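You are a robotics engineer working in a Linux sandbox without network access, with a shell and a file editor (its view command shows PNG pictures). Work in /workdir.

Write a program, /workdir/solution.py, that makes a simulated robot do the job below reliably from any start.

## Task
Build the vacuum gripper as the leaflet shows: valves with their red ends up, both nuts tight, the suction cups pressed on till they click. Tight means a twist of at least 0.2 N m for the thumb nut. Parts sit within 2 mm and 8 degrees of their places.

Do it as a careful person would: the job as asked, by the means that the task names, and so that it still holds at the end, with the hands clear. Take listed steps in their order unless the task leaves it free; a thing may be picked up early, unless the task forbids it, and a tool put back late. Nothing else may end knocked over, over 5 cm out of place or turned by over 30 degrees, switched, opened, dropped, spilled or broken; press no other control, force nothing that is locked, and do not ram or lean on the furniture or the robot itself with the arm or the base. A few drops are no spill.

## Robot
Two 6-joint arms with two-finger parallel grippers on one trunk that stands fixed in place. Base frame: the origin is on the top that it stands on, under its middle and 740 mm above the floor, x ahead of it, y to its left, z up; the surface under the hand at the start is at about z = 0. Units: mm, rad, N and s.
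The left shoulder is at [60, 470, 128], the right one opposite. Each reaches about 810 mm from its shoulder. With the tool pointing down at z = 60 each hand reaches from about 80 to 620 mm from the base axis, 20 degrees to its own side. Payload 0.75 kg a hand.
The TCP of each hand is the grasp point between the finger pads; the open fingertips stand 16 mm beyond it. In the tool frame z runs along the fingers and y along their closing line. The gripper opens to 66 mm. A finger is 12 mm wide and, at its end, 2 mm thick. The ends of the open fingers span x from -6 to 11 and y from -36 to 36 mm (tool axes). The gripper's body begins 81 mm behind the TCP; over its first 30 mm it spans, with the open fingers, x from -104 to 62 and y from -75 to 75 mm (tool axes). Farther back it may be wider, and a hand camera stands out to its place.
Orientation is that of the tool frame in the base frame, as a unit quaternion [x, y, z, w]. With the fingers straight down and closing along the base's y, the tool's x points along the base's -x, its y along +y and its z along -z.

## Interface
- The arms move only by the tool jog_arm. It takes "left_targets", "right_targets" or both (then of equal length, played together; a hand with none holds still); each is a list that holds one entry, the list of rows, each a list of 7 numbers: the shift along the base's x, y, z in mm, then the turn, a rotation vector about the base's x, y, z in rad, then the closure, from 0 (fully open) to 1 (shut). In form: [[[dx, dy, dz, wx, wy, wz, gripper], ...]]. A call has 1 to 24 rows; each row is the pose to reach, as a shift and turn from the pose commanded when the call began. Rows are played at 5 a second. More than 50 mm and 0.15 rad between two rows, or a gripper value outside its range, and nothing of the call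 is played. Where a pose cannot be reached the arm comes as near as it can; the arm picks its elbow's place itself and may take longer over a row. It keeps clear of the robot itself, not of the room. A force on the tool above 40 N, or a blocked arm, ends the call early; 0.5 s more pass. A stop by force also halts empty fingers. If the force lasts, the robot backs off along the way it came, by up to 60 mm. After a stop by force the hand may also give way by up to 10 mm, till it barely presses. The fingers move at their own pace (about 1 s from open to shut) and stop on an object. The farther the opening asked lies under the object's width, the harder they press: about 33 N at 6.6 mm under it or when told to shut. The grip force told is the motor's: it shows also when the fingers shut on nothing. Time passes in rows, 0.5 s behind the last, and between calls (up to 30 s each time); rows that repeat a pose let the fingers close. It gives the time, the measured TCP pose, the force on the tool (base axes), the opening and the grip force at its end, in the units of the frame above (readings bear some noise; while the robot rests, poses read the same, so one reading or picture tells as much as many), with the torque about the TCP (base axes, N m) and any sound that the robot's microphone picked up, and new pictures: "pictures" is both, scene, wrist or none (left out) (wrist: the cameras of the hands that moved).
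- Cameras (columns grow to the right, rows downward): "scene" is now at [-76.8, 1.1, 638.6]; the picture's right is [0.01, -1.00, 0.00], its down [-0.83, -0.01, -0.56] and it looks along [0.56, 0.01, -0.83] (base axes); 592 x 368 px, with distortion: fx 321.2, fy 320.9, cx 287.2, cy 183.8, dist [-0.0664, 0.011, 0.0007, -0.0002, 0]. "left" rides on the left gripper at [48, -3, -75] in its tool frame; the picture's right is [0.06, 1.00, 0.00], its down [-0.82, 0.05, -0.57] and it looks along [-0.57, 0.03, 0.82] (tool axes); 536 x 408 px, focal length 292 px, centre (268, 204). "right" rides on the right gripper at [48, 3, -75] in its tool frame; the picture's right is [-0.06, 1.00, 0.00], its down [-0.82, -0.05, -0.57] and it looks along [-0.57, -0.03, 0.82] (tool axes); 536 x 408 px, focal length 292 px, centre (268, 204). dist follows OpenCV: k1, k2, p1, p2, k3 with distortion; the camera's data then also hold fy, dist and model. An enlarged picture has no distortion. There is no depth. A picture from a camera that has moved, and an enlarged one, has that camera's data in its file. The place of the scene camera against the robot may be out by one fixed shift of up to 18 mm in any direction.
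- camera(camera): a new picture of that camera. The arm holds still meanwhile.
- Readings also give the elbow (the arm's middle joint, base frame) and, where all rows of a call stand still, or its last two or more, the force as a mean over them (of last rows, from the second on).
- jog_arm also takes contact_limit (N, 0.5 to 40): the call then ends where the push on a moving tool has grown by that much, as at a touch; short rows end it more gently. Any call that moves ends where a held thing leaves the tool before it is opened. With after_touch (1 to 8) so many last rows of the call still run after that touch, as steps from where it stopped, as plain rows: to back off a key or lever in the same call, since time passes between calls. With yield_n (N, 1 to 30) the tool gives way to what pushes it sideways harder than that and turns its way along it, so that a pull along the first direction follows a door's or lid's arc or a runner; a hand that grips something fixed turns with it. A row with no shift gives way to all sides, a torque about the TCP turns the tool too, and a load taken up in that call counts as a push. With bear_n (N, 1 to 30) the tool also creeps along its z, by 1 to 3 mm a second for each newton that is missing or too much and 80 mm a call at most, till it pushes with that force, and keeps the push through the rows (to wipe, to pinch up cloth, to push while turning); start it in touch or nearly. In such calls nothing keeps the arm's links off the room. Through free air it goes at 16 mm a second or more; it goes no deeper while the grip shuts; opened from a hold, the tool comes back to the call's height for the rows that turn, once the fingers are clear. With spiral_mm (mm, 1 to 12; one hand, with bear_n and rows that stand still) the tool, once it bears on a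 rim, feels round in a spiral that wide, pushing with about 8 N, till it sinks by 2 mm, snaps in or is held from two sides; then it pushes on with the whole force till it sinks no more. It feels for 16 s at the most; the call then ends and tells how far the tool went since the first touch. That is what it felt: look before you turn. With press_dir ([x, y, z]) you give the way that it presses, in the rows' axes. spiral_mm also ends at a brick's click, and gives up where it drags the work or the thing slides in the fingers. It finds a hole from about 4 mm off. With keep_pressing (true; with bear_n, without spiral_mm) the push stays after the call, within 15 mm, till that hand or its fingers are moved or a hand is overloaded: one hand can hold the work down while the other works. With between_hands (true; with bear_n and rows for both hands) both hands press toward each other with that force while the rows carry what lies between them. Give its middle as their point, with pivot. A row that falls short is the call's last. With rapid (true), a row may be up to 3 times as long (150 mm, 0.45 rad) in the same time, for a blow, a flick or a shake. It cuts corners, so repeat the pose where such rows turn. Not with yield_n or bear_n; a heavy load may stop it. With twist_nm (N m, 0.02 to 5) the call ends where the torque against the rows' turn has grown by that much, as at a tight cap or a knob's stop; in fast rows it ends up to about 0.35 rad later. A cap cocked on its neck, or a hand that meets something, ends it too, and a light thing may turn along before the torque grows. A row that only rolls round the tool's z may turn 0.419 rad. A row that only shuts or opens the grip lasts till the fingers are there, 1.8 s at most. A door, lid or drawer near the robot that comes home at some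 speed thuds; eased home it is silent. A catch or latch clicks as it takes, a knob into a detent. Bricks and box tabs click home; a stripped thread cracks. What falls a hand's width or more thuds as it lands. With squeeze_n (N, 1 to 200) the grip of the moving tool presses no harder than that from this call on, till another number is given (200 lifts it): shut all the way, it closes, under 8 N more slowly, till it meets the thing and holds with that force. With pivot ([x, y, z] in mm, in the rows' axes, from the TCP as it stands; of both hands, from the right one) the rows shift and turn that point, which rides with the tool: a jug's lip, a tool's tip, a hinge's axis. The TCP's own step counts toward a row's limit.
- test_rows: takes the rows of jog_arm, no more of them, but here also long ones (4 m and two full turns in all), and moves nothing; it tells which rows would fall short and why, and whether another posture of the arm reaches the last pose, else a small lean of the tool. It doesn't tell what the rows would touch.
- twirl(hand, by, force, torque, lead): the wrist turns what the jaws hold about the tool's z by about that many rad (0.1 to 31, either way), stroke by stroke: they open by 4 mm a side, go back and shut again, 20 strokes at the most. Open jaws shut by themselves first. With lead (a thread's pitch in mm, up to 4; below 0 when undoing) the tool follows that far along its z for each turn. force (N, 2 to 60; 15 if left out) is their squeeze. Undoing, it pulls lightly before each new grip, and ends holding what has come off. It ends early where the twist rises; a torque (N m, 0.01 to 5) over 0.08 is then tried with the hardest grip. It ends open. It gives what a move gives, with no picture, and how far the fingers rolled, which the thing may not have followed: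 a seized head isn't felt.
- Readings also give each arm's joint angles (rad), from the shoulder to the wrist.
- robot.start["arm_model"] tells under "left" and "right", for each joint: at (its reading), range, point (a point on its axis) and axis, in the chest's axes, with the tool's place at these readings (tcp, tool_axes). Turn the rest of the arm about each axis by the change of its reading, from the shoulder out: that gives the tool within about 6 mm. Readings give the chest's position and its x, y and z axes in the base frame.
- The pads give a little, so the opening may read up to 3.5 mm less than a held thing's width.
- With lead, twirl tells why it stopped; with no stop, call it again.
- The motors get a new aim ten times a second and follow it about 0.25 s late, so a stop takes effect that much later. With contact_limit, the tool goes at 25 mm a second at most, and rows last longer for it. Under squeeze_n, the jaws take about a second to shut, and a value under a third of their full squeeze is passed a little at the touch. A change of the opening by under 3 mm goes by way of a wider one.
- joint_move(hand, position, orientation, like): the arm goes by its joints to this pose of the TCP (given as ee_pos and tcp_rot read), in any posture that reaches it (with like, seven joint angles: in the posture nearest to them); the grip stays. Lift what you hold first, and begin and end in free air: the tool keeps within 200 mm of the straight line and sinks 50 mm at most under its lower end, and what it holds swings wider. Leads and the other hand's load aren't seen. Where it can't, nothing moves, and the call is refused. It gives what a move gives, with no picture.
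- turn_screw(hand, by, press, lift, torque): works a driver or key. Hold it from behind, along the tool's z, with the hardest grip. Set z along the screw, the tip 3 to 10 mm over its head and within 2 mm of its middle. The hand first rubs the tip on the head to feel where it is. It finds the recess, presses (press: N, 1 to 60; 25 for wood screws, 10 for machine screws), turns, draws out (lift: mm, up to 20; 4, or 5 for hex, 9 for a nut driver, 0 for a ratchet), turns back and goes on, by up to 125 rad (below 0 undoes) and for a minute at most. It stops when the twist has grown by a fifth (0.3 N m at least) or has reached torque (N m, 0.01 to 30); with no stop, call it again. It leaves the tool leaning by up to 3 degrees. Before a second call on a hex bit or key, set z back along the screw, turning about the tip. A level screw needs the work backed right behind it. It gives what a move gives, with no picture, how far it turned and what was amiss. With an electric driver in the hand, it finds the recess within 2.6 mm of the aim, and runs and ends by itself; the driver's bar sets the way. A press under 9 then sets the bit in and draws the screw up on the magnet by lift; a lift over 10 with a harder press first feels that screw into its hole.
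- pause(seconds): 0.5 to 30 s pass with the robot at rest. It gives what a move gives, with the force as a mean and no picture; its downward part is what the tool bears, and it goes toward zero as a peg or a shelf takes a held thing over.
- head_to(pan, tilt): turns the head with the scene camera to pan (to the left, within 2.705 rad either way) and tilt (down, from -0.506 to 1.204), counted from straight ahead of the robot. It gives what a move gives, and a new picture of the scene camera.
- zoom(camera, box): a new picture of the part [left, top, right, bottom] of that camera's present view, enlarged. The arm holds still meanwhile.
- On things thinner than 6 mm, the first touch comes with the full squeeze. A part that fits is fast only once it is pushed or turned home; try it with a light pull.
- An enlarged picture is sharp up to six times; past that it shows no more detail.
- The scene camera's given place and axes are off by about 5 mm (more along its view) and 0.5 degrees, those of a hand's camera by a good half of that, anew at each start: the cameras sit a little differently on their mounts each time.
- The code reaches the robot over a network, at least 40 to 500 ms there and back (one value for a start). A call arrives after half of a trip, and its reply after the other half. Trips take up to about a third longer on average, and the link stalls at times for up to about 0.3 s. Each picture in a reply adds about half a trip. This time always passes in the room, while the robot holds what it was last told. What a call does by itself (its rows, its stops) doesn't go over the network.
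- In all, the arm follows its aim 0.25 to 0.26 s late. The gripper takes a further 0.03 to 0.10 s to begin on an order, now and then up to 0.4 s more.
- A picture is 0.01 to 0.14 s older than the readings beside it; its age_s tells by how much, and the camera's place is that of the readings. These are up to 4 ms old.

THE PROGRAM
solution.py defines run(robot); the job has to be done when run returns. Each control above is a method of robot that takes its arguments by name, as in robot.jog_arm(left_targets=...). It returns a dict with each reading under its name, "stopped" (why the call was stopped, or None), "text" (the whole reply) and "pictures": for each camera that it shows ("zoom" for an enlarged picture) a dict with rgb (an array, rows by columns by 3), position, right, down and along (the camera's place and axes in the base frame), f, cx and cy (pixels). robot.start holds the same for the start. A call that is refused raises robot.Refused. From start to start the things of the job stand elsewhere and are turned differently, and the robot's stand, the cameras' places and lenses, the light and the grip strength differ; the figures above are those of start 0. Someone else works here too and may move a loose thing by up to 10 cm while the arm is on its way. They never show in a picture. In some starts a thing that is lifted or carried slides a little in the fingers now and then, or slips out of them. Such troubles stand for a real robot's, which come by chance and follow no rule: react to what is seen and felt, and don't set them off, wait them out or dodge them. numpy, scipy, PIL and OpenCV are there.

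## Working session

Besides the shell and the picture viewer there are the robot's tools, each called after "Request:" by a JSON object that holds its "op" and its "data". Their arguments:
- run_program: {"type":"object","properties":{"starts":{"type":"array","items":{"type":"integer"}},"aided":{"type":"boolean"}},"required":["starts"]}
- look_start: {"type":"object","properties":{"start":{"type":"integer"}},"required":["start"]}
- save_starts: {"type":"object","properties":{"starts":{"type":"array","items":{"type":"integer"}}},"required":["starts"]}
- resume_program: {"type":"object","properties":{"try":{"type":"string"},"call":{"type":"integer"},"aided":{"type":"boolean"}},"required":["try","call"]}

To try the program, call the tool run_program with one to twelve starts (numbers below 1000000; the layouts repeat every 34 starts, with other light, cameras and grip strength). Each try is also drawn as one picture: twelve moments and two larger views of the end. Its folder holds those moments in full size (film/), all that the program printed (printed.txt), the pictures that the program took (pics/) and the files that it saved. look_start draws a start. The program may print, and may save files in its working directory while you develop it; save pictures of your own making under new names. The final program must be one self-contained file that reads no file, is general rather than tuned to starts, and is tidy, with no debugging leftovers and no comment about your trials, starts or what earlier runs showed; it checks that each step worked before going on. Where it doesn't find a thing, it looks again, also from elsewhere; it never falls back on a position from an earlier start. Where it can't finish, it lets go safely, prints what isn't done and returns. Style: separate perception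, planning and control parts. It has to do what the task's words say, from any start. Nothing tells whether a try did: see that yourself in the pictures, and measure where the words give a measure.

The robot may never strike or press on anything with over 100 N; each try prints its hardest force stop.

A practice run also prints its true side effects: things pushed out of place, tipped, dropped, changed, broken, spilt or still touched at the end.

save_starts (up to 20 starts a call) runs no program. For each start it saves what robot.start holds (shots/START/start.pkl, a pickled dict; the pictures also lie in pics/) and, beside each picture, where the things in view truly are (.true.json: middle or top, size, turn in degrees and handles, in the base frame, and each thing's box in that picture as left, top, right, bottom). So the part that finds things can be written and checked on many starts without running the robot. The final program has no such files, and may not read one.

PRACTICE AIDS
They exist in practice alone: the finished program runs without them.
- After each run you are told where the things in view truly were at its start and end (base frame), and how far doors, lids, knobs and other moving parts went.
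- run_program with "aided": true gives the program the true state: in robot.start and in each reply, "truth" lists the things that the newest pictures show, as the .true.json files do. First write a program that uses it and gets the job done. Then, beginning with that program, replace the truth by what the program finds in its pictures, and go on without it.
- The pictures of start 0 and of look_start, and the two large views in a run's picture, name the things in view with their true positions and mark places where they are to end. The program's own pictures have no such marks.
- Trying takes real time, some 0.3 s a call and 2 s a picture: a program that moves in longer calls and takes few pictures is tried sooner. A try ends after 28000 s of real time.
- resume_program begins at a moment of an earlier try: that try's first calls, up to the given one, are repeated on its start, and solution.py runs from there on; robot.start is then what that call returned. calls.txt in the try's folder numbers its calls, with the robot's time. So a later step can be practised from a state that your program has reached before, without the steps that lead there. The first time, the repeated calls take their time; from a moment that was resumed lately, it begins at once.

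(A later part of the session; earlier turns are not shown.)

```bash
cd /workdir && cat src/c1*.py src/c2*.py
```

```text
# ======================================================================================
# Perception
# ======================================================================================

BENCH_COLOUR = np.float32([115, 138, 156])

# Tests on the logarithms of red over green, blue over green, and brightness over the bench's.
COLOURS = {
    "red": lambda r, b, v: (r > 0.45) & (b > -0.5),
    "red or olive": lambda r, b, v: ((r > 0.3) & (b > -0.5)) | (
        (r > -0.15) & (r < 0.16) & (b < -0.15) & (b > -1.1) & (v < -0.2)),
    "orange": lambda r, b, v: (r > 0.36) & (b < -0.45) & (r < 0.8),
    "yellow": lambda r, b, v: (r < 0.4) & (b < -0.65),
    "green": lambda r, b, v: (r < -0.35) & (b < -0.12),
    "blue": lambda r, b, v: (r < -0.3) & (b > 0.33),
    "wood": lambda r, b, v: (r > 0.12) & (r < 0.4) & (b < -0.2) & (b > -0.65),
    "pale": lambda r, b, v: (r - b > -0.17) & (r - b < 0.25) & (v > -0.6),
    "white": lambda r, b, v: (r - b > -0.17) & (r - b < 0.25) & (v > 0.03),
    "black": lambda r, b, v: (v < -0.8) & (r - b > -0.26) & (r - b < 0.3) & (abs(r) < 0.3),
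    "dark": lambda r, b, v: v < -0.7,
    "bench": lambda r, b, v: (abs(r + 0.19) < 0.11) & (abs(b - 0.13) < 0.1) & (v > -0.6),
}


class Picture:
    """An undistorted picture with its camera's pose as the robot reads it."""

    def __init__(self, data):
        self.rgb = np.asarray(data["rgb"], np.uint8)
        self.f = float(data["f"])
        self.centre = np.array([data["cx"], data["cy"]], float)
        self.size = np.array(self.rgb.shape[1::-1])
        axes = np.array([data["right"], data["down"], data["along"]], float).T
        self.read_pose = pose_of(data["position"], Rotation.from_matrix(axes).as_matrix())
        self.pose = self.read_pose
        self.covered = np.zeros(self.rgb.shape[:2], np.uint8)

    @cached_property
    def smooth(self):
        return cv2.GaussianBlur(self.rgb.astype(np.float32), (0, 0), 0.9)

    @cached_property
    def shades(self):
        """What the colour tests take, with the camera's cast taken out against the bench."""
        some = self.smooth[::4, ::4].reshape(-1, 3)
        blueness = some[:, 2] / (some[:, 0] + 1)
        bench = some[(blueness > 1.17) & (blueness < 1.7) & (some[:, 1] > 75)]
        gain = BENCH_COLOUR / np.median(bench, axis=0) if len(bench) > 0.1 * len(some) else 1
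        red, green, blue = cv2.split(np.log(self.smooth * np.float32(gain) + 4))
        return red - green, blue - green, np.maximum(np.maximum(red, green), blue) - np.log(160)

    def colour(self, name):
        return COLOURS[name](*self.shades).astype(np.uint8)

    def view_of(self, pose):
        return inverse(self.pose) @ pose

    def cover(self, shape, pose, margin=2):
        """Leaves out of all later searches what the shape hides."""
        self.covered = self.covered | self.mask_of(shape, self.view_of(pose), margin)

    def project(self, local):
        return self.centre + self.f * local[..., :2] / np.maximum(local[..., 2:], 1.0)

    def pixel(self, points):
        return self.project(carry(inverse(self.pose), points))

    def on_level(self, pixels, z):
        """Where the rays through the pixels meet the height z."""
        flat = (np.asarray(pixels, float) - self.centre) / self.f
        rays = np.concatenate([flat, np.ones_like(flat[..., :1])], axis=-1) @ self.pose[:3, :3].T
        return self.pose[:3, 3] + rays * (z - self.pose[2, 3]) / np.minimum(rays[..., 2:], -0.05)

    def mask_of(self, shape, view, margin=0):
        """The pixels that a shape with the pose `view` in the camera's frame takes up."""
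        mask = np.zeros_like(self.covered)
        for solid in shape.solids:
            pixels = self.project(carry(view, solid.corners)).clip(-8000, 8000)
            hull = cv2.convexHull(pixels.astype(np.int32))
            cv2.fillConvexPoly(mask, hull, 1)
            if margin:
                cv2.polylines(mask, [hull], True, 1, 2 * int(margin))
        return mask

    def shows(self, pixels, border=3):
        inside = ((pixels > border) & (pixels < self.size - border)).all(axis=-1)
        index = pixels.astype(int).clip(0, self.size - 1)
        return inside & (self.covered[index[..., 1], index[..., 0]] == 0)

    def sample(self, image, pixels):
        at = (pixels - 0.5).astype(np.float32)
        return cv2.remap(image, at[..., 0], at[..., 1], cv2.INTER_LINEAR,
                         borderMode=cv2.BORDER_REPLICATE)

    def contrast(self, tint):
        """The picture as one weighted sum of its colours, or whole if no tint is given."""
        return self.smooth if tint is None else self.smooth @ np.float32(tint)


@dataclass
class Fit:
    """A shape's pose in a camera's frame, and how well the picture bears it out."""
    view: np.ndarray
    matched: int
    visible: int
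    information: np.ndarray

    @property
    def share(self):
        return self.matched / max(self.visible, 1)


def projected_contour(picture, shape, view):
    points, tangents = shape.contour(view)
    pixels = picture.project(carry(view, points))
    direction = unit(picture.project(carry(view, points + 0.1 * tangents)) - pixels)
    return points, pixels, np.c_[direction[:, 1], -direction[:, 0]]


def nearest_edges(picture, image, pixels, normals, reach):
    """Offset along each normal to the clearest edge within reach, and its strength.
    In a one-channel image only edges that fall along the normal count."""
    steps = np.arange(-reach - 1, reach + 1.01, 0.5)
    line = pixels[:, None] + steps[:, None] * normals[:, None]
    aside = 1.5 * np.c_[-normals[:, 1], normals[:, 0]][:, None]
    profile = sum(picture.sample(image, line + k * aside) for k in (-1, 0, 1)) / 3
    slope = profile[:, :-2] - profile[:, 2:]
    if slope.ndim == 3:
        slope = 100 * np.linalg.norm(slope, axis=2) / (np.median(profile.mean(2), 1)[:, None] + 20)
    steps = steps[1:-1]
    peak = (slope[:, 1:-1] >= slope[:, :-2]) & (slope[:, 1:-1] >= slope[:, 2:])
    favour = np.exp(-0.8 * (steps[1:-1] / reach) ** 2)
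    best = np.where(peak, slope[:, 1:-1] * favour, -1).argmax(axis=1)
    rows = np.arange(len(best))
    before, at, after = (slope[rows, best + k] for k in range(3))
    fine = np.clip(0.5 * (before - after) / np.minimum(before - 2 * at + after, -1e-6), -1, 1)
    return steps[best + 1] + 0.5 * fine, np.where(peak[rows, best], at, 0)


def fit_shape(picture, shape, view, spread, reach, tint=None, grain=0.4, frame=None):
    """Moves a shape from the pose `view` until its contour lies on the picture's edges, which
    may be `reach` pixels away. `spread` says how far it may shift and turn, along the axes of
    `frame` or else its own."""
    image, prior = picture.contrast(tint), view
    axes = np.eye(3) if frame is None else (inverse(picture.view_of(frame)) @ view)[:3, :3]
    stiffness = np.kron(np.eye(2), axes) / np.array(spread)[:, None]
    stiffness = stiffness.T @ stiffness
    fit = Fit(view, 0, 0, stiffness)
    for span in np.geomspace(reach, 2.0, 8):
        points, pixels, normals = projected_contour(picture, shape, view)
        shown = picture.shows(pixels)
        if shown.sum() < 8:
            return Fit(view, 0, int(shown.sum()), stiffness)
        points, pixels, normals = points[shown], pixels[shown], normals[shown]
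        offsets, strength = nearest_edges(picture, image, pixels, normals, span)
        usable = (strength > 2.0) & picture.shows(pixels + offsets[:, None] * normals)
        local = carry(view, points)
        pull = np.c_[normals, -(normals * local[:, :2]).sum(1) / local[:, 2]] / local[:, 2:]
        pull = picture.f * pull @ view[:3, :3]
        jacobian = np.c_[pull, np.cross(points, pull)]
        away = difference(inverse(prior) @ view, np.eye(4))
        scale = max(span / 4, grain)
        step = np.zeros(6)
        for width in (3 * scale, 2 * scale, scale, scale):
            weight = usable / (1 + ((offsets - jacobian @ step) / width) ** 2) / (3 * scale) ** 2
            information = jacobian.T @ (jacobian * weight[:, None]) + stiffness
            step = np.linalg.solve(information, jacobian.T @ (weight * offsets) - stiffness @ away)
        view = view @ pose_of(step[:3], step[3:])
        matched = usable & (abs(offsets - jacobian @ step) < 2 * grain)
        fit = Fit(view, int(matched.sum()), len(points), information)
    return fit


def stitched(tiles):
    """One picture from enlarged pictures that share a camera."""
    f = np.mean([tile.f for tile in tiles])
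    low = np.min([-tile.centre / tile.f for tile in tiles], axis=0) * f
    high = np.max([(tile.size - tile.centre) / tile.f for tile in tiles], axis=0) * f
    size = tuple(int(n) for n in high - low)
    total, weight = np.zeros((size[1], size[0], 3), np.float32), np.zeros(size[::-1], np.float32)
    for tile in tiles:
        scale = f / tile.f
        warp = np.c_[scale * np.eye(2), -low - 0.5 - scale * (tile.centre - 0.5)]
        inner = cv2.distanceTransform(np.pad(np.ones(tile.size[::-1] - 2, np.uint8), 1),
                                      cv2.DIST_C, 3) ** 2
        share = cv2.warpAffine(inner, warp, size)
        total += cv2.warpAffine(tile.rgb, warp, size, flags=cv2.INTER_CUBIC) * share[..., None]
        weight += share
    axes = tiles[0].read_pose
    picture = Picture(dict(rgb=total / np.maximum(weight, 1e-6)[..., None], f=f, cx=-low[0],
                           cy=-low[1], position=axes[:3, 3], right=axes[:3, 0], down=axes[:3, 1],
                           along=axes[:3, 2]))
    picture.covered[weight < 1] = 1
    return picture


@dataclass(eq=False)
class Part:
    """A part, where it was last seen and how surely."""
    kind: Kind
    pose: np.ndarray
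    score: float = 1.0

    @property
    def middle(self):
        return carry(self.pose, (0, 0, self.kind.height / 2))

    @property
    def rest(self):
        lean = lean_of(self.pose)
        return "upright" if lean < 0.7 else "lying" if lean < 2.3 else "upside down"


def edge_maps(image, shown):
    """For eight directions, how clearly an edge runs across each near each pixel."""
    gradients = [cv2.Sobel(np.log(image + 10), cv2.CV_32F, *order) / 8 for order in ((1, 0), (0, 1))]
    maps = []
    for angle in np.arange(8) * np.pi / 8:
        c, s = float(np.cos(angle)), float(np.sin(angle))
        across = np.linalg.norm(gradients[0] * c + gradients[1] * s, axis=2)
        along = np.linalg.norm(gradients[1] * c - gradients[0] * s, axis=2)
        edges = np.clip((across - along) / 0.05, 0, 1) * shown
        edges = cv2.GaussianBlur(cv2.dilate(edges, np.ones((2, 2))), (0, 0), 1.0)
        maps.append(edges - cv2.blur(edges, (15, 15)))
    return maps


def search_large(picture, kind, poses, extent, cell):
    """Slides each of the poses, which share a place, over a view from above by up to `extent`
    along x and y. Gives the poses at which edges and colour agree best with the kind."""
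    level = carry(poses[0], (0, 0, min(kind.height, 10) if kind is not HOUSING else 23))[2]
    middle, slide, rim = poses[0][:2, 3], (np.array(extent) / cell).astype(int), int(150 / cell)
    x, y = (middle[i] + cell * np.arange(-slide[i] - rim, slide[i] + rim + 1) for i in (0, 1))
    pixels = picture.pixel(np.dstack([*np.meshgrid(x, y), np.full((len(y), len(x)), level)]))
    shown = cv2.erode(picture.shows(pixels).astype(np.float32), np.ones((3, 3)))
    blur = 0.4 * cell * picture.f / length(picture.pose[:3, 3] - poses[0][:3, 3])
    maps = edge_maps(picture.sample(cv2.GaussianBlur(picture.smooth, (0, 0), blur), pixels), shown)
    spots = np.array([(*port, 12) for port in PORTS] if kind is PLATE else
                     [(x, y, 3) for x in (-100, 0, 100) for y in (-50, 50)])
    if kind.colour:
        colour = shown * picture.sample(picture.colour(kind.colour).astype(np.float32), pixels)
        maps.append(10 * (cv2.blur(colour, (5, 5)) - (kind is PLATE) * cv2.blur(colour, (17, 17))))

    def flat(points):
        return (picture.on_level(picture.pixel(points), level)[:, :2] - middle) / cell + rim

    found = []
    for pose in poses:
        points, tangents = (column[::3] for column in kind.shape.contour(picture.view_of(pose)))
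        places = flat(carry(pose, points))
        run = flat(carry(pose, points + tangents)) - places
        channels = np.round(np.arctan2(run[:, 0], -run[:, 1]) / (np.pi / 8)) % 8
        marks = np.c_[channels, places]
        if kind.colour:
            marks = np.r_[marks, np.c_[np.full(len(spots), 8), flat(carry(pose, spots))]]
        score = np.zeros(2 * slide[::-1] + 1, np.float32)
        for channel, column, row in np.round(marks).astype(int).clip(0, 2 * rim):
            score += maps[channel][row:row + score.shape[0], column:column + score.shape[1]]
        _, best, _, place = cv2.minMaxLoc(score)
        found.append((best, shifted(pose, (*(cell * (place - slide)), 0))))
    return [pose for _, pose in sorted(found, key=lambda entry: -entry[0])]


LOOSE = np.array([10, 10, 10, 0.08, 0.08, 0.08])


def find_large(picture, kind, poses, extent, cell=2.5, spread=LOOSE):
    """The best fit of the housing, gasket or plate among the results of a search."""
    reach = 4.5 * picture.f / length(picture.pose[:3, 3] - poses[0][:3, 3])
    fits = [fit_shape(picture, kind.shape, picture.view_of(pose), spread, max(reach, 4))
            for pose in search_large(picture, kind, poses, extent, cell)[:4]]
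    best = max(fits, key=lambda fit: fit.matched)
    for factor in (2, 1, 3):
        if best.share < 0.88:
            again = fit_shape(picture, kind.shape, best.view, spread, max(factor * reach, 4))
            best = max(best, again, key=lambda fit: fit.matched)
    return best


def find_anywhere(picture, kind):
    """Looks for the housing, gasket or plate all over the bench, then again where it is."""
    height, turn = (0, 2 * np.pi) if kind is HOUSING else (12, np.pi)
    side = {HOUSING: 0, GASKET: 250, PLATE: -250}[kind]
    poses = [upright(280, side, height, yaw) for yaw in np.arange(0, turn, 0.06)]
    rough = search_large(picture, kind, poses, (280, 450), 3.5)[0]
    return find_near(picture, kind, rough, 15, flips=(0, np.pi) if kind is HOUSING else (0,),
                     leans=(0, -0.09, 0.09) if kind is PLATE else (0,))


def find_near(picture, kind, pose, extent, flips=(0,), leans=(0,), spread=LOOSE):
    poses = [pose @ pose_of(turn=about_z(flip + yaw) @ about_y(lean))
             for flip in flips for yaw in np.linspace(-0.09, 0.09, 7) for lean in leans]
    return find_large(picture, kind, poses, (extent, extent), spread=spread)


def is_sure(fit, least=60):
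    return fit.matched >= least and fit.share > 0.7


def outlines_of(picture, shape, pose):
    return [picture.pixel(carry(pose, solid.corners)) for solid in shape.solids]


def stencil(outlines, middle, half):
    """A square picture around a pixel with the outlines filled in."""
    inside = np.zeros((2 * half + 1, 2 * half + 1), np.uint8)
    for outline in outlines:
        hull = cv2.convexHull((16 * (0.97 * (outline - middle) + half)).astype(np.int32))
        cv2.fillConvexPoly(inside, hull, 1, shift=4)
    return inside


def window(image, middle, half, border=0):
    """The square of the image around a pixel, filled with `border` beyond the image."""
    move = np.float32([[1, 0, half - int(middle[0])], [0, 1, half - int(middle[1])]])
    return cv2.warpAffine(image, move, (2 * half + 1,) * 2, flags=cv2.INTER_NEAREST,
                          borderValue=border)


def resting_poses(kind, rest):
    """The ways in which a part rests on the level z = 0, with its middle over the origin."""
    if rest == "lying":
        leans = [about_y(kind.lying) @ about_z(spin) for spin in (0, np.pi / 2)[:len(kind.widths)]]
        yaws = np.arange(20) * np.pi / 10
    else:
        leans = [about_y(0 if rest == "upright" else np.pi)]
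        yaws = [0] if kind.is_round else np.arange(12) * np.pi / 12
    for lean, yaw in itertools.product(leans, yaws):
        turn = about_z(yaw) @ lean
        x, y, _ = turn[:, 2] * kind.height / 2
        yield pose_of((-x, -y, -(kind.shape.corners @ turn[2]).min()), turn)


def marker_agreement(picture, part, marker):
    """How well the marker's colour shows where it should on a part, and nowhere else on it."""
    kind, view = part.kind, picture.view_of(part.pose)
    whole, expected, body = (picture.mask_of(*placed) for placed in (
        (kind.shape, view), (kind.marker[1], view), (kind.shape, view @ pose_of((0, 0, -3.5)))))
    if inverse(view)[2, 3] < kind.height:
        expected &= 1 - body
    x, y, width, height = cv2.boundingRect(whole)
    area = np.s_[max(y - 1, 0):y + height + 1, max(x - 1, 0):x + width + 1]
    near = np.ones((2 * int(1.5 * picture.f / view[2, 3] + 0.5) + 1,) * 2, np.uint8)
    inner = cv2.erode(whole[area], near) & (1 - picture.covered[area])
    seen, expected = marker[area], expected[area]
    agreed = (seen & cv2.dilate(expected, near)) + (expected & cv2.dilate(seen, near))
    slack = 0.03 * inner.sum() + 1
    return float(((agreed * inner).sum() + slack) / (((seen + expected) * inner).sum() + slack))


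def match_silhouette(picture, kind, rest, mask, pixel, slide, level):
    """Slides a resting pose about a pixel to where its silhouette best fills the mask."""
    middle = carry(rest, (0, 0, kind.height / 2))
    outlines = outlines_of(picture, kind.shape,
                           shifted(rest, picture.on_level(pixel, level + middle[2]) - middle))
    half = int(min(1.3 * max(abs(outline - pixel).max() for outline in outlines), 300)) + 3
    inside = stencil(outlines, pixel, half)
    around = cv2.dilate(inside, np.ones((half // 5 * 2 + 3,) * 2)) - inside
    seen = 1 - window(picture.covered, pixel, half + slide, 1).astype(np.float32)
    filled = window(mask, pixel, half + slide) * seen
    within, beside, visible = (
        cv2.matchTemplate(image, template.astype(np.float32), cv2.TM_CCORR)
        for image, template in ((filled, inside), (filled, around), (seen, inside)))
    score = within / np.maximum(visible, 0.75 * inside.sum()) - 0.6 * beside / around.sum()
    _, value, _, place = cv2.minMaxLoc(score)
    spot = picture.on_level(np.floor(pixel) + 0.5 + place - slide, level + middle[2])
    return Part(kind, shifted(rest, spot - middle), value)


def best_silhouette(picture, kind, mask, marker, pixel, slide, level):
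    """The part near a pixel in the resting pose that best explains the colours there."""
    best = Part(kind, np.eye(4), -1.0)
    for rest, doubt in (("upright", 0), ("upside down", 0.06), ("lying", 0.08)):
        if best.score > 0.9:
            break
        parts = [match_silhouette(picture, kind, pose, mask, pixel, slide, level)
                 for pose in resting_poses(kind, rest)]
        for part in sorted(parts, key=lambda part: -part.score)[:6]:
            part.score -= doubt
            if kind.marker:
                part.score -= 0.3 * (1 - marker_agreement(picture, part, marker))
            best = max(best, part, key=lambda part: part.score)
    return best


def find_small(picture, kind, level=0.0):
    """All parts of a kind that rest on the given level in the picture, the clearest first."""
    mask = picture.colour(kind.colour)
    marker = picture.colour(kind.marker[0]) if kind.marker else None
    if kind is EJECTOR:
        mask |= marker & cv2.morphologyEx(mask, cv2.MORPH_CLOSE, np.ones((31, 31)))
    mask = cv2.morphologyEx(mask, cv2.MORPH_CLOSE, np.ones((3, 3)))
    mask = cv2.morphologyEx(mask, cv2.MORPH_OPEN, np.ones((3, 3)))
    picture = copy.copy(picture)
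    _, _, blobs, centres = cv2.connectedComponentsWithStats(mask & (1 - picture.covered))
    found = []
    for (_, _, width, height, area), pixel in zip(blobs[1:], centres[1:] + 0.5):
        spot = picture.on_level(pixel, level)
        expected = (kind.widths[0] * picture.f / length(spot - picture.pose[:3, 3])) ** 2
        if not 0.3 * expected < area < 8 * expected or not -100 < spot[0] < 750:
            continue
        for _ in range(1 + int(area / expected / 0.9)):
            part = best_silhouette(picture, kind, mask, marker, pixel, max(width, height) // 2,
                                   level)
            if part.score < 0.4:
                break
            found.append(part)
            picture.cover(kind.shape, part.pose, 1)
    return sorted(found, key=lambda part: -part.score)


def fit_part(picture, kind, pose, spread, reach=6.0, frame=None):
    """Fits a part near a pose. Gives its pose and the fit."""
    fit = fit_shape(picture, kind.shape, picture.view_of(pose), spread, reach, kind.tint,
                    kind.grain, frame)
    return picture.pose @ fit.view, fit


def refined(picture, part):
    """A resting small part, placed exactly by its edges."""
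    give = 0.005 if part.rest != "lying" else 0.03
    pose, fit = fit_part(picture, part.kind, part.pose, (3, 3, 1.5, give, give, 0.2),
                         frame=np.eye(4))
    return Part(part.kind, pose if fit.share > 0.5 else part.pose, part.score)


def find_held(picture, kind, tool, held):
    """A part's pose in the tool's frame, near `held` or slid from there between the fingers.
    None if the picture doesn't bear out any."""
    spread = (2, 0.3, 2, 0.004, 0.02, 0.004)
    pose, best = fit_part(picture, kind, tool @ held, spread, 8, tool)
    if best.share < 0.85:
        for aside, down, turn in itertools.product((0, -3, 3), (0, 4, 8), (0, -0.15, 0.15)):
            slid = pose_of((aside, 0, down)) @ turn_about((0, 0, 10), (0, turn, 0)) @ held
            other, fit = fit_part(picture, kind, tool @ slid, (2, 0.3, 2, 0.004, 0.08, 0.004), 8,
                                  tool)
            if fit.share > best.share + 0.05 and fit.matched > best.matched:
                pose, best = other, fit
    trace("   held", kind.name, difference(inverse(tool) @ pose, held) * [1, 1, 1, 57, 57, 57], best.matched, best.visible)
    show("held " + kind.name, picture, (kind.shape, best.view))
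    return inverse(tool) @ pose if best.share > 0.55 and best.matched > 15 else None


def bench_share(picture, spot, radius):
    """How much of a circle on the bench shows the bare bench."""
    pixels = picture.pixel(ring(spot[0], spot[1], 0, radius))
    return float(picture.sample(picture.colour("bench"), pixels[None]).mean())


def blobs_of(picture, colour, closing):
    """The convex outlines, in pixels, of the regions of a colour, the largest first."""
    mask = picture.colour(colour) & (1 - picture.covered)
    mask = cv2.morphologyEx(mask, cv2.MORPH_OPEN, np.ones((3, 3)))
    mask = cv2.morphologyEx(mask, cv2.MORPH_CLOSE, np.ones((closing, closing)))
    outlines, _ = cv2.findContours(mask, cv2.RETR_EXTERNAL, cv2.CHAIN_APPROX_SIMPLE)
    outlines = sorted(outlines, key=cv2.contourArea, reverse=True)
    return [cv2.convexHull(outline)[:, 0] + 0.5 for outline in outlines if len(outline) > 3]


def find_prisms(picture, colour, height, least_area):
    """Upright bodies of a colour and height, such as bins and stands."""
    prisms = []
    for outline in blobs_of(picture, colour, 5):
        foot, top = (picture.on_level(outline, z)[:, :2].astype(np.float32) for z in (0, height))
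        area, corners = cv2.intersectConvexConvex(foot, top)
        if least_area < area < 60000 and corners[:, 0, 0].min() > -50:
            corners = cv2.approxPolyDP(corners, 2.0, True)[:, 0]
            prisms.append(Shape(bulk=[[(x, y, z) for x, y in corners for z in (0, height)]]))
    return prisms


LEAFLET_LEAN, LEAFLET_HEIGHT, WALL_GAP, BIN_HEIGHT, STAND_HEIGHT = 0.26, 300.0, 190.0, 75.0, 14.0


def find_leaflet(picture):
    """The leaflet that leans at the back of the bench, and the wall behind it."""
    for outline in blobs_of(picture, "white", 9)[:3]:
        foot = picture.on_level(outline, 0)
        if foot[:, 0].min() < 400 or np.ptp(foot[:, 1]) < 250:
            continue
        front = foot[foot[:, 0] < foot[:, 0].min() + 100]
        ends = front[[np.argmin(front[:, 0] + sign * front[:, 1]) for sign in (1, -1)]]
        across = ends[1] - ends[0]
        frame = upright(*ends.mean(axis=0), np.arctan2(-across[0], across[1]))
        sheet = pose_of(turn=about_y(LEAFLET_LEAN))
        return [Shape(bulk=[carry(frame @ sheet, block(5, 0, 10, length(across), 0, LEAFLET_HEIGHT))]),
                Shape(bulk=[carry(frame, block(WALL_GAP + 25, 0, 50, 1500, 0, 800))])]
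    return []


def find_furniture(picture):
    """The leaflet, the wall and the bins; they are left out of later searches in the picture."""
    furniture = find_leaflet(picture) + find_prisms(picture, "red", BIN_HEIGHT, 2500)
    cover_furniture(picture, furniture)
    return furniture


def cover_furniture(picture, furniture):
    for shape in furniture:
        if shape.corners[:, 2].max() < 2 * LEAFLET_HEIGHT:
            picture.cover(shape, np.eye(4), 4)


def find_on_bench(picture, kind, furniture):
    """The parts of a kind that rest on the open bench."""
    return [part for part in find_small(picture, kind)
            if abs(part.middle[1]) < 580 and bench_share(picture, part.middle, 32) > 0.25
            and all(shape.distance(part.middle[None])[0] > 6 for shape in furniture)]
```

```bash
cd /workdir && cat src/c3*.py src/d*.py
```

```text
class ArmModel:
    """Where the hand and its camera truly are at given joint readings.

    `errors` holds, in units of their likely size, the joints' offsets, their give under the
    arm's weight, and the shift and turn of the camera on its mount.
    """
    LIKELY = np.r_[[0.03] * 6, 0.003, 0.003, 0.02, 0.02, [3.0] * 3, [0.005] * 3]

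    def __init__(self, kinematics, read_mount):
        self.kinematics = kinematics
        self.read_mount = read_mount
        self.errors = np.zeros(len(self.LIKELY))
        self.fingers_at = None

    def joint_errors(self, joints):
        errors = self.errors * self.LIKELY
        return errors[:6] + np.r_[0, errors[6:10], 0] * self.kinematics.weight_torques(joints)

    @property
    def mount(self):
        """The camera's pose on the last link."""
        errors = (self.errors * self.LIKELY)[10:]
        return pose_of(self.read_mount[:3, 3] + errors[:3],
                       pose_of(turn=errors[3:])[:3, :3] @ self.read_mount[:3, :3])

    @property
    def finger_shift(self):
        """The grasp point on the last link, as the camera shows it."""
        return np.zeros(3) if self.fingers_at is None else carry(self.mount, self.fingers_at)

    def last_link(self, joints):
        return self.kinematics.forward(joints + self.joint_errors(joints))

    def camera(self, joints):
        return self.last_link(joints) @ self.mount

    def tool(self, joints):
        return self.last_link(joints) @ pose_of(self.finger_shift)

    def joints_for(self, tool):
        """The readings at which the tool has the given pose; None if it is out of reach."""
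        true = self.kinematics.solve(tool @ pose_of(-self.finger_shift))
        return None if true is None else true - self.joint_errors(true - self.joint_errors(true))


def find_fingers(picture, model, opening):
    """Where the grasp point lies in the hand camera's frame; None if the fingers are unclear."""
    view = inverse(model.mount) @ pose_of(model.finger_shift)
    shape = Shape(finger_ends(opening))
    picture = copy.copy(picture)
    picture.covered = np.zeros_like(picture.covered)
    picture.covered[int(picture.project(carry(view, (0, 0, -18)))[1]):] = 1
    spread = np.array([5, 5, 5, 1e-4, 1e-4, 1e-4])
    for reach in (8, 4):
        fit = fit_shape(picture, shape, view, spread, reach, DARK, 0.6)
        view = fit.view
    return view[:3, 3] if fit.share > 0.4 else None


def whitening(fit, camera):
    """Weights for the shift and turn by which a camera pose misses the one that a fit gives."""
    body = camera @ fit.view
    lever = np.cross(np.eye(3), camera[:3, 3] - body[:3, 3])
    to_camera = np.block([[np.eye(3), lever.T], [np.zeros((3, 3)), np.eye(3)]]) @ np.kron(
        np.eye(2), body[:3, :3])
    scatter = to_camera @ np.linalg.inv(fit.information) @ to_camera.T
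    return np.linalg.cholesky(np.linalg.inv(scatter + np.diag([0.4] * 3 + [0.002] * 3) ** 2)).T


def calibrate(models, sightings, housing):
    """Sets the arms' errors from sightings (model, joints, fit) of the housing, and gives the
    housing's pose. `housing` is where the scene camera puts it."""
    weights = [whitening(fit, model.camera(joints)) for model, joints, fit in sightings]

    def housing_at(values):
        return upright(*(housing[:2, 3] + 12 * values[:2]), 0, yaw_of(housing) + 0.02 * values[2])

    def misses(values):
        for model, errors in zip(models, np.split(values[3:], len(models))):
            model.errors = errors
        pose = housing_at(values)
        return np.concatenate([values] + [
            weight @ difference(model.camera(joints), pose @ inverse(fit.view))
            for (model, joints, fit), weight in zip(sightings, weights)])

    start = np.concatenate([np.zeros(3)] + [model.errors for model in models])
    values = least_squares(misses, start, loss="soft_l1", f_scale=3.0, max_nfev=12).x
    misses(values)
    return housing_at(values)


# ======================================================================================
# Planning
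# ======================================================================================

FINGERS_DOWN = np.diag([-1.0, 1.0, -1.0])
LONGEST_STRETCH = 0.982     # of the straight arm
HOVER = 30.0                # of the fingertips over a part before they take it
FINGER_GAP = 7.0            # on each side of a part that the fingers come down on


def tool_down(position, yaw, tilt=0.0):
    """The fingers point down and close across `yaw`; a tilt makes them point along it."""
    return pose_of(position, about_z(yaw) @ FINGERS_DOWN @ about_y(-tilt))


def surface_points(corners, spacing):
    """Points on the edges and across the faces of a convex body."""
    corners = np.asarray(corners, float)
    points = [corners]
    for triangle in ConvexHull(corners).simplices:
        for start, end in itertools.combinations(corners[triangle], 2):
            points.append(np.linspace(start, end, int(length(end - start) / spacing) + 2))
    points = np.concatenate(points)
    return points[np.unique(np.round(points / spacing * 2), axis=0, return_index=True)[1]]


FINGER_POINTS = [surface_points(corners, 6.0) for corners in whole_fingers(0.0)]
BODY_POINTS = np.concatenate([surface_points(corners, 20.0)
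                              for corners in HAND_BODY])


def hand_points(opening):
    return np.r_[FINGER_POINTS[0] - (0, opening / 2, 0), FINGER_POINTS[1] + (0, opening / 2, 0),
                 BODY_POINTS]


def load_points(kind, held):
    """Points on a part with the pose `held` in the tool's frame."""
    spacing = 8.0 if kind in SMALL_KINDS else 16.0
    corners = np.concatenate([solid.corners for solid in kind.shape.solids])
    return carry(held, surface_points(corners[ConvexHull(corners).vertices], spacing))


class Obstacles:
    """The bodies that a hand has to keep off."""

    def __init__(self, shapes, parts):
        self.bodies = [(solid, np.eye(4)) for shape in shapes for solid in shape.solids]
        self.bodies += [(solid, inverse(part.pose)) for part in parts
                        for solid in part.kind.shape.solids]

    def clearance(self, points, enough=20.0):
        least = min(enough, points[:, 2].min() + 5)
        for solid, to_body in self.bodies:
            middle = (solid.middle - to_body[:3, 3]) @ to_body[:3, :3]
            near = points[np.square(points - middle).sum(axis=1) < (solid.radius + enough) ** 2]
            if len(near):
                least = min(least, solid.distance(carry(to_body, near)).min())
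        return least


def posture_cost(model, tool):
    """How awkward a pose is for an arm; infinite if the arm can't work there."""
    kinematics, joints = model.kinematics, model.joints_for(tool)
    if joints is None or joints[4] < 0.3 or (
            np.minimum(joints - kinematics.limits[:, 0], kinematics.limits[:, 1] - joints).min()
            < 0.12):
        return np.inf
    stretch = np.cos((joints[2] - kinematics.bend) / 2)
    if stretch > LONGEST_STRETCH:
        return np.inf
    return 30 * max(stretch - 0.92, 0) + 0.15 * abs(joints[5]) + 0.5 * abs(joints[3])


@dataclass
class Hold:
    """One way to hold a kind of part: the tool's pose in the part's frame."""
    tool: np.ndarray
    width: float
    tilt: float


def holds_for(kind, upright_only=False):
    tilts = [0.0] if upright_only else np.radians([0, 8, 16, 24, 32])
    if not kind.is_round:
        tilts = np.unique(np.r_[tilts, np.negative(tilts)])
    for (index, width), tilt in itertools.product(enumerate(kind.widths), tilts):
        tips = tool_down((0, 0, kind.height - kind.grip_depth), np.pi / 2 * (1 - index), tilt)
        aside = (0 if upright_only else PAD_MIDDLE) - 4 * np.sin(tilt)
        yield Hold(tips @ pose_of((-aside, 0, -FINGERTIP)), width, tilt)


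def like_poses(kind, pose):
    """The poses in which a part looks the same."""
    count = 24 if kind.is_round else 2
    return [pose @ upright(0, 0, 0, 2 * np.pi * k / count) for k in range(count)]


def best_stance(model, hold, kind, pose, opening, obstacles, rise, bound=np.inf, roll=None):
    """The cost and the pose, among those that look the same, in which an arm best holds a part.
    The hand must also be able to rise from there, and should need to turn little from `roll`."""
    points = hand_points(opening)
    options = []
    for like in like_poses(kind, pose):
        tool = like @ hold.tool
        cost = posture_cost(model, shifted(tool, (0, 0, rise)))
        if cost < bound:
            cost += posture_cost(model, tool)
            if roll is not None and cost < bound:
                cost += 0.2 * abs(model.joints_for(tool)[5] - roll)
            options.append((cost, like, tool))
    best = (bound, None)
    for cost, like, tool in sorted(options, key=lambda option: option[0]):
        if cost >= best[0]:
            break
        room = obstacles.clearance(carry(tool, points))
        cost += 0.08 * max(20 - room, 0) + max(5 - room, 0) + (50 if room < 1 else 0)
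        if cost < best[0]:
            best = (cost, like)
    return best if best[1] is not None else (np.inf, None)


@dataclass
class Transfer:
    """An arm takes a part from one pose to another in one hold."""
    cost: float
    arm: str = None
    hold: Hold = None
    source: np.ndarray = None
    target: np.ndarray = None


def plan_transfer(models, part, target, obstacles, upright_only=False):
    best = Transfer(np.inf)
    kind = part.kind
    for name, model in models.items():
        for hold in sorted(holds_for(kind, upright_only), key=lambda hold: abs(hold.tilt)):
            cost = 4 * abs(hold.tilt)
            placing, at_target = best_stance(model, hold, kind, target, hold.width + 8, obstacles,
                                             25, best.cost - cost)
            if at_target is None:
                continue
            picking, at_source = best_stance(
                model, hold, kind, part.pose, hold.width + 2 * FINGER_GAP, obstacles,
                HOVER + kind.grip_depth, best.cost - cost - placing,
                model.joints_for(at_target @ hold.tool)[5])
            if at_source is not None:
                best = Transfer(cost + placing + picking, name, hold, at_source, at_target)
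    return best


def between(start, end, share):
    change = share * difference(end, start)
    return pose_of(start[:3, 3] + change[:3], pose_of(turn=change[3:])[:3, :3] @ start[:3, :3])


def within_reach(model, tool):
    """The joints for a pose, drawn in toward the shoulder as far as the arm's length needs."""
    inward = unit((model.kinematics.shoulder - tool[:3, 3]) * (1, 1, 0))
    for distance in range(0, 400, 4):
        joints = model.joints_for(shifted(tool, distance * inward))
        if joints is not None and np.cos((joints[2] - model.kinematics.bend) / 2) < 0.992:
            return joints
    raise Setback("a pose lies beyond the arm's reach")


def straight_path(model, start, goal, step, turn_step=0.1):
    """Joints along a straight line of the tool."""
    change = difference(goal, start)
    count = int(max(length(change[:3]) / step, length(change[3:]) / turn_step)) + 1
    return [within_reach(model, between(start, goal, k / count)) for k in range(1, count + 1)]


def plan_route(model, joints, goal, points, obstacles, step):
    """Joints along a way that rises, crosses over everything and comes down on the goal.
    `points` lie on the hand and on what it holds."""
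    start = model.tool(joints)
    hangs = max(pose[2, 3] - carry(pose, points)[:, 2].min() for pose in (start, goal))
    best = (-np.inf, None)
    for level, draw_in in itertools.product((65, 85, 110, 150), (0, 60, 140)):
        tops = [shifted(pose, (0, 0, max(level + hangs - pose[2, 3], 0))) for pose in (start, goal)]
        first, last = (within_reach(model, top) for top in tops)
        count = int(max(length(tops[1][:3, 3] - tops[0][:3, 3]) / step * 1.2,
                        abs(last - first).max() / 0.1)) + 1
        across = []
        for share in np.linspace(0, 1, count + 1):
            pose = model.tool(first + share * (last - first))
            inward = unit((model.kinematics.shoulder - pose[:3, 3]) * (1, 1, 0))
            pose[:3, 3] += draw_in * np.sin(np.pi * share) * inward
            pose[2, 3] = tops[0][2, 3] + share * (tops[1][2, 3] - tops[0][2, 3])
            across.append(pose)
        room = min(obstacles.clearance(carry(pose, points)) for pose in across)
        if room > best[0] + 1:
            best = (room, tops, across)
        if room >= 17:
            break
    _, tops, across = best
    return (straight_path(model, start, tops[0], step)
            + [within_reach(model, pose) for pose in across]
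            + [within_reach(model, tops[1])] + straight_path(model, tops[1], goal, 0.6 * step))


class Setback(Exception):
    """A step has not gone as planned."""
```

```bash
cd /workdir && cat src/e*.py src/f*.py tools/harness.py tools/exp_lib.py
```

```text
# ======================================================================================
# Control
# ======================================================================================

class Arm:
    """Moves one arm to true poses, making up for the friction and the sag of its joints."""
    MOST_ROWS = 24

    def __init__(self, robot, name):
        self.robot, self.name = robot, name
        start = robot.start
        self.kinematics = Kinematics(start["arm_model"][name], np.array(start[f"{name}_ee_pos"]))
        self.read(start)
        camera = Picture(start["pictures"][name]).read_pose
        self.model = ArmModel(self.kinematics, inverse(self.kinematics.forward(self.joints)) @ camera)
        self.slack = np.zeros(6)    # -1 to 1: how far each joint's friction is wound up
        self.closure = 0.0

    def read(self, reply):
        joints = self.kinematics.from_reading(reply[f"{self.name}_joint angles"])
        jacobian = self.kinematics.jacobian(joints)[:3]
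        miss = reply[f"{self.name}_ee_pos"] - self.kinematics.forward(joints)[:3, 3]
        self.joints = joints + jacobian.T @ np.linalg.solve(jacobian @ jacobian.T + 1e5 * np.eye(3),
                                                            miss)
        self.opening = reply[f"{self.name}_gripper_width"]
        self.reply = reply
        return reply

    @property
    def tool(self):
        return self.model.tool(self.joints)

    def _sag_and_play(self, joints):
        load = self.kinematics.weight_torques(joints)
        return (-0.0022 * load * (0, 1, 1, 0, 0, 0),
                np.array([0.002, 0.004 + 0.0014 * abs(load[1]), 0.008, 0.0023, 0.003, 0.0023]))

    def _aim(self, joints, slack):
        sag, play = self._sag_and_play(joints)
        return joints + sag + play * slack

    def jog(self, rows, **options):
        rows = [[*map(float, row), float(self.closure)] for row in rows]
        return self.read(self.robot.jog_arm(**{f"{self.name}_targets": [rows]}, **options))

    def follow(self, path, **options):
        """Goes along a list of joint readings. Gives the reason if it was stopped."""
        origin = aim = self._aim(self.joints, self.slack)
        aims, joints, slack = [], self.joints, self.slack
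        for point in path:
            slack = np.clip(slack + (point - joints) / 0.001, -1, 1)
            goal = self._aim(point, slack)
            step = difference(self.kinematics.forward(goal), self.kinematics.forward(aim))
            count = int(max(length(step[:3]) / 46, length(step[3:]) / 0.135)) + 1
            aims += list(np.linspace(aim, goal, count + 1)[1:])
            aim, joints = goal, point
        for batch in np.array_split(aims, -(-len(aims) // self.MOST_ROWS)):
            base = self.kinematics.forward(origin)
            reply = self.jog([difference(self.kinematics.forward(aim), base) for aim in batch],
                             **options)
            origin = batch[-1]
            if reply["stopped"]:
                self.slack = np.zeros(6)
                return reply["stopped"]
        sag, play = self._sag_and_play(self.joints)
        self.slack = np.clip(0.5 * slack + 0.5 * (origin - sag - self.joints) / play, -1, 1)
        return None

    def move(self, goal, step=15.0, **options):
        """Goes straight to a pose of the tool, by `step` mm a row."""
        return self.follow(straight_path(self.model, self.tool, goal, step), **options)

    def miss(self, goal):
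        """How far the tool is off a pose: sideways, upward and in angle."""
        change = difference(self.tool, goal)
        return length(change[:2]), change[2], length(change[3:])

    def settle(self, goal, sideways=0.7, upward=1.5):
        """Corrects the tool's pose until it is near enough to the goal."""
        for _ in range(4):
            side, up, angle = self.miss(goal)
            if side < sideways and abs(up) < upward and angle < 0.008:
                break
            self.move(goal, 8.0)

    def open_to(self, opening):
        self.closure = float(np.clip(1 - opening / FULL_OPENING, 0, 1))
        self.jog([np.zeros(6)])

    def shut(self, force):
        self.closure = 1.0
        self.jog([np.zeros(6)], squeeze_n=float(force))

    def look(self):
        """A picture of the hand's camera, with the fingers left out."""
        picture = Picture(self.robot.camera(camera=self.name)["pictures"][self.name])
        picture.pose = self.model.camera(self.joints)
        picture.cover(Shape(whole_fingers(self.opening + 1)), self.tool,
                      22 if self.model.fingers_at is None else 4)
        return picture

    def hide_in(self, picture):
        """Leaves the arm out of a picture of another camera."""
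        picture.cover(Shape(bulk=(*whole_fingers(self.opening), *HAND_BODY)),
                      self.tool, 8)
        _, _, points = self.kinematics.links(self.joints)
        cube = block(0, 0, 80, 80, -40, 40)
        picture.cover(Shape(bulk=[np.r_[cube + points[k], cube + points[k + 1]] for k in (1, 2)]),
                      np.eye(4))


class Cell:
    """The robot with all that it knows about the bench."""
    PARKING = 245.0, 0.2, 280.0     # of each hand: distance from its shoulder, bearing, height

    def __init__(self, robot):
        self.robot = robot
        self.arms = {name: Arm(robot, name) for name in ("left", "right")}
        self.models = {name: arm.model for name, arm in self.arms.items()}
        self.parked = set()
        self.scene_correction = np.eye(4)
        self.scene = None
        self.fixtures = [Shape(bulk=[turned([(55, 0), (55, 60)], count=12),
                                     np.r_[ring(0, 0, 0, 35, 12), ring(-40, 0, 600, 35, 12)]])]
        for arm in self.arms.values():
            x, y, _ = arm.kinematics.shoulder
            self.fixtures.append(Shape(bulk=[turned([(105, 0), (105, 20)], x, y, 8),
                                             turned([(70, 0), (70, 170)], x, y, 12)]))
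        self.furniture, self.stands = [], []
        self.loose, self.built = [], []

    # ---- what is where

    @property
    def housing(self):
        return self.built[0]

    def obstacles(self, but=None):
        stands = [] if but is not None and but.kind in (GASKET, PLATE) else self.stands
        return Obstacles(self.fixtures + self.furniture + stands,
                         [part for part in self.loose + self.built if part is not but])

    def zoom_scene(self, box):
        box = np.clip(box, 0, np.tile(self.scene.size, 2))
        picture = Picture(self.robot.zoom(camera="scene", box=box.tolist())["pictures"]["zoom"])
        picture.pose = self.scene_correction @ picture.read_pose
        return picture

    def survey(self):
        """Parks the arms and takes stock of the bench with the scene camera."""
        for arm in self.arms.values():
            self.park(arm)
        if self.scene is None:
            self.scene = Picture(self.robot.head_to(pan=0.0, tilt=1.0)["pictures"]["scene"])
        width, height = self.scene.size
        picture = stitched([self.zoom_scene(np.array([x, y, x + 0.44, y + 0.44])
                                            * (width, height, width, height))
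                            for x in (0.07, 0.47) for y in (0.13, 0.52)])
        picture.pose = self.scene_correction @ picture.read_pose
        found = survey_bench(picture, (GASKET, PLATE, HOUSING))
        self.furniture, self.stands = found.furniture, found.stands
        self.built = [found.large.pop(HOUSING)]
        self.loose = list(found.large.values()) + found.small
        return picture

    def calibrate(self):
        """Shows the housing to both hands from several sides, to learn their true poses."""
        view = self.scene_correction @ self.scene.read_pose
        view = inverse(view) @ self.housing.pose
        self.housing.pose = levelled(self.housing.pose)
        shots = []
        for arm in self.arms.values():
            middle = carry(self.housing.pose, (0, 0, RIM_LEVEL))
            outward = middle - arm.kinematics.shoulder
            bearing = np.arctan2(outward[1], outward[0])
            for yaw, tilt, distance in ((0, 0.45, 130), (-1.5, 0.1, 110), (0, 0, 90),
                                        (1.5, 0, 90), (0.7, -0.3, 110)):
                pose = tool_down(middle, bearing + yaw, tilt) @ pose_of((0, 0, -distance))
                self.travel(arm, pose)
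                shots.append((arm, arm.joints, arm.look()))
            self.park(arm)
        for extent in (60, 15):
            sightings = []
            for arm, joints, picture in shots:
                picture.pose = arm.model.camera(joints)
                fit = find_near(picture, HOUSING, self.housing.pose, extent)
                trace("calib", arm.name, fit.matched, fit.visible)
                if is_sure(fit, 150):
                    sightings.append((arm.model, joints, fit))
            self.housing.pose = calibrate(list(self.models.values()), sightings, self.housing.pose)
        for arm in self.arms.values():
            spots = [find_fingers(picture, arm.model, FULL_OPENING)
                     for owner, _, picture in shots if owner is arm]
            arm.model.fingers_at = np.median([spot for spot in spots if spot is not None], axis=0)
            trace("errors", arm.model.errors * arm.model.LIKELY * np.r_[[57] * 6, [1e3] * 4, 1, 1, 1, [57] * 3], arm.model.finger_shift)
        correction = self.housing.pose @ inverse(view) @ inverse(self.scene.read_pose)
        change = correction @ inverse(self.scene_correction)
        self.scene_correction = correction
        for part in self.loose:
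            part.pose = change @ part.pose

    # ---- moving about

    def travel(self, arm, goal, part=None, held=None, step=40.0):
        for other in self.arms.values():
            if other is not arm and self.scene is not None:
                self.park(other)
        points = hand_points(arm.opening)
        if part is not None:
            points = np.r_[points, load_points(part.kind, held)]
        self.parked.discard(arm.name)
        stopped = arm.follow(plan_route(arm.model, arm.joints, goal, points, self.obstacles(part),
                                        step))
        if stopped:
            raise Setback(f"the {arm.name} arm was stopped: {stopped}")

    def park(self, arm):
        if arm.name not in self.parked:
            distance, bearing, height = self.PARKING
            x, y, _ = arm.kinematics.shoulder
            bearing *= -np.sign(y)
            self.travel(arm, tool_down((x + distance * np.cos(bearing),
                                        y + distance * np.sin(bearing), height), bearing))
            self.parked.add(arm.name)


# ---- development harness
import os, pickle, time, traceback
np.set_printoptions(precision=2, suppress=True, linewidth=220)
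LOG = open("log.txt", "w")
NOW = {"t": 0.0, "calls": 0, "truth": None, "pics": 0}


def trace(*what):
    print("%6.1f #%d" % (NOW["t"], NOW["calls"]), *[round(x, 2) if isinstance(x, float) else x for x in what], file=LOG, flush=True)


def show(name, picture, *things):
    im = picture.rgb.copy()
    for k, (shape, view) in enumerate(things):
        _, px, _ = projected_contour(picture, shape, view)
        for (u, v), ok in zip(px, picture.shows(px)):
            if ok:
                im[int(v), int(u)] = [(255, 255, 0), (0, 255, 0), (255, 0, 255)][k % 3]
    cv2.imwrite("o_%04d_%s.jpg" % (NOW["calls"], name.replace(" ", "_")), im[..., ::-1], [cv2.IMWRITE_JPEG_QUALITY, 92])


class Counting:
    def __init__(self, robot):
        self._robot, self.start, self.Refused = robot, robot.start, robot.Refused

    def __getattr__(self, name):
        def call(**kw):
            r = getattr(self._robot, name)(**kw)
            NOW["calls"] += 1
            NOW["t"] = r.get("time_s", NOW["t"])
            NOW["truth"] = r.get("truth", NOW["truth"])
            extra = [l for l in r["text"].split("\n") if not l.startswith(("left_", "right_", "time_s", "chest", "head pan", "left joints", "right joints"))]
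            if name not in ("camera", "zoom") and (extra or r["stopped"]):
                trace("   [%s]" % name, r["stopped"], " | ".join(extra)[:400])
            return r
        return call


class Saver(pickle.Pickler):
    def persistent_id(self, o):
        if isinstance(o, Counting): return "robot"
        if isinstance(o, Kind): return "kind:" + o.name
        if isinstance(o, type) and o.__name__ in globals() and globals()[o.__name__] is o and o.__module__ == Part.__module__: return "class:" + o.__name__


def checkpoint(obj):
    with open("state_%d.pkl" % NOW["calls"], "wb") as f:
        Saver(f).dump((obj, NOW["calls"]))
    trace("checkpoint")


def restore(path, robot):
    class Loader(pickle.Unpickler):
        def persistent_load(self, p):
            if p == "robot": return robot
            if p.startswith("class:"): return globals()[p[6:]]
            return next(k for k in globals().values() if isinstance(k, Kind) and k.name == p[5:])
    obj, NOW["calls"] = Loader(open(path, "rb")).load()
    return obj


def truth_near(part):
    c = part.middle
    t = min(NOW["truth"] or [], key=lambda t: length(np.array(t["centre"]) - c), default=None)
    return None if t is None else (t["name"][:9], (np.array(t["centre"]) - c).round(1).tolist(), t["tilt"])


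def spread_of(kind):
    return np.array([2, 1, 2, .03, .03, 1e-3 if kind.is_round else .03])

def fetch(cell, part, plan, force=200):
    kind = part.kind; arm = cell.arms[plan.arm]; hold = plan.hold
    trace(kind.name, "plan", plan.cost, plan.arm, plan.hold.tilt, plan.hold.width, part.pose[:3, 3])
    arm.closure = 0.0
    cell.travel(arm, shifted(plan.source @ hold.tool, (0, 0, HOVER + kind.grip_depth)))
    pic = arm.look()
    if kind in SMALL_PARTS:
        seen = min(find_small(pic, kind), key=lambda p: length(p.middle - part.middle))
        yaw = yaw_of(plan.source) + (0 if kind.is_round else wrap(yaw_of(seen.pose) - yaw_of(plan.source), np.pi))
        pose = upright(*seen.pose[:3, 3], yaw)
        fit = fit_shape(pic, kind.shape, pic.view_of(pose), np.array([3, 3, 2, .005, .005, 1e-3 if kind.is_round else .2]), kind.tint, 6, grain=kind.grain)
    else:
        fit = find_near(pic, kind, plan.source, 20)
    show("pick " + kind.name, pic, (kind.shape, fit.view))
    pose = pic.pose @ fit.view
    trace(" fit", pose[:3, 3], np.degrees(lean_of(pose)), fit.matched, fit.visible)
    goal = pose @ hold.tool
    arm.closure = 1 - (hold.width + 2 * FINGER_GAP) / FULL_OPENING
    arm.move(shifted(goal, (0, 0, 18)))
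    arm.settle(shifted(goal, (0, 0, 18)), 1.5, 4)
    arm.move(goal, 8)
    arm.settle(goal, 1.5, 1.2)
    held = inverse(arm.tool) @ pose
    arm.shut(force); trace(" shut", arm.opening, arm.reply[arm.name + "_finger_force"], np.array(arm.miss(goal)))
    held[1, 3] = 0
    return arm, held

def in_hand(arm, kind, held, pic):
    fit = fit_shape(pic, kind.shape, pic.view_of(arm.tool @ held), spread_of(kind), kind.tint, 8, grain=kind.grain)
    new = inverse(arm.tool) @ pic.pose @ fit.view
    trace(" in hand", difference(new, held) * [1, 1, 1, 57, 57, 57], fit.matched, fit.visible, arm.opening)
    show("held " + kind.name, pic, (kind.shape, fit.view))
    return new

def scene_look(cell, arm):
    cell.scene.pose = cell.scene_correction @ cell.scene.read_pose
    px = cell.scene.pixel(carry(cell.housing.pose, block(0, 0, 270, 150, 0, 70)))
    pic = cell.zoom_scene(np.r_[px.min(0), px.max(0)])
    arm.hide_in(pic)
    return pic


def roll(arm, angle, sink=0.0, step=0.4, **options):
    count = int(np.ceil(abs(angle) / step))
    axis = arm.kinematics.forward(arm._aim(arm.joints, arm.slack))[:3, 2]
    rows = [np.r_[sink * axis, angle * axis] * k / count for k in range(1, count + 1)]
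    return arm.jog(rows, **options)
```

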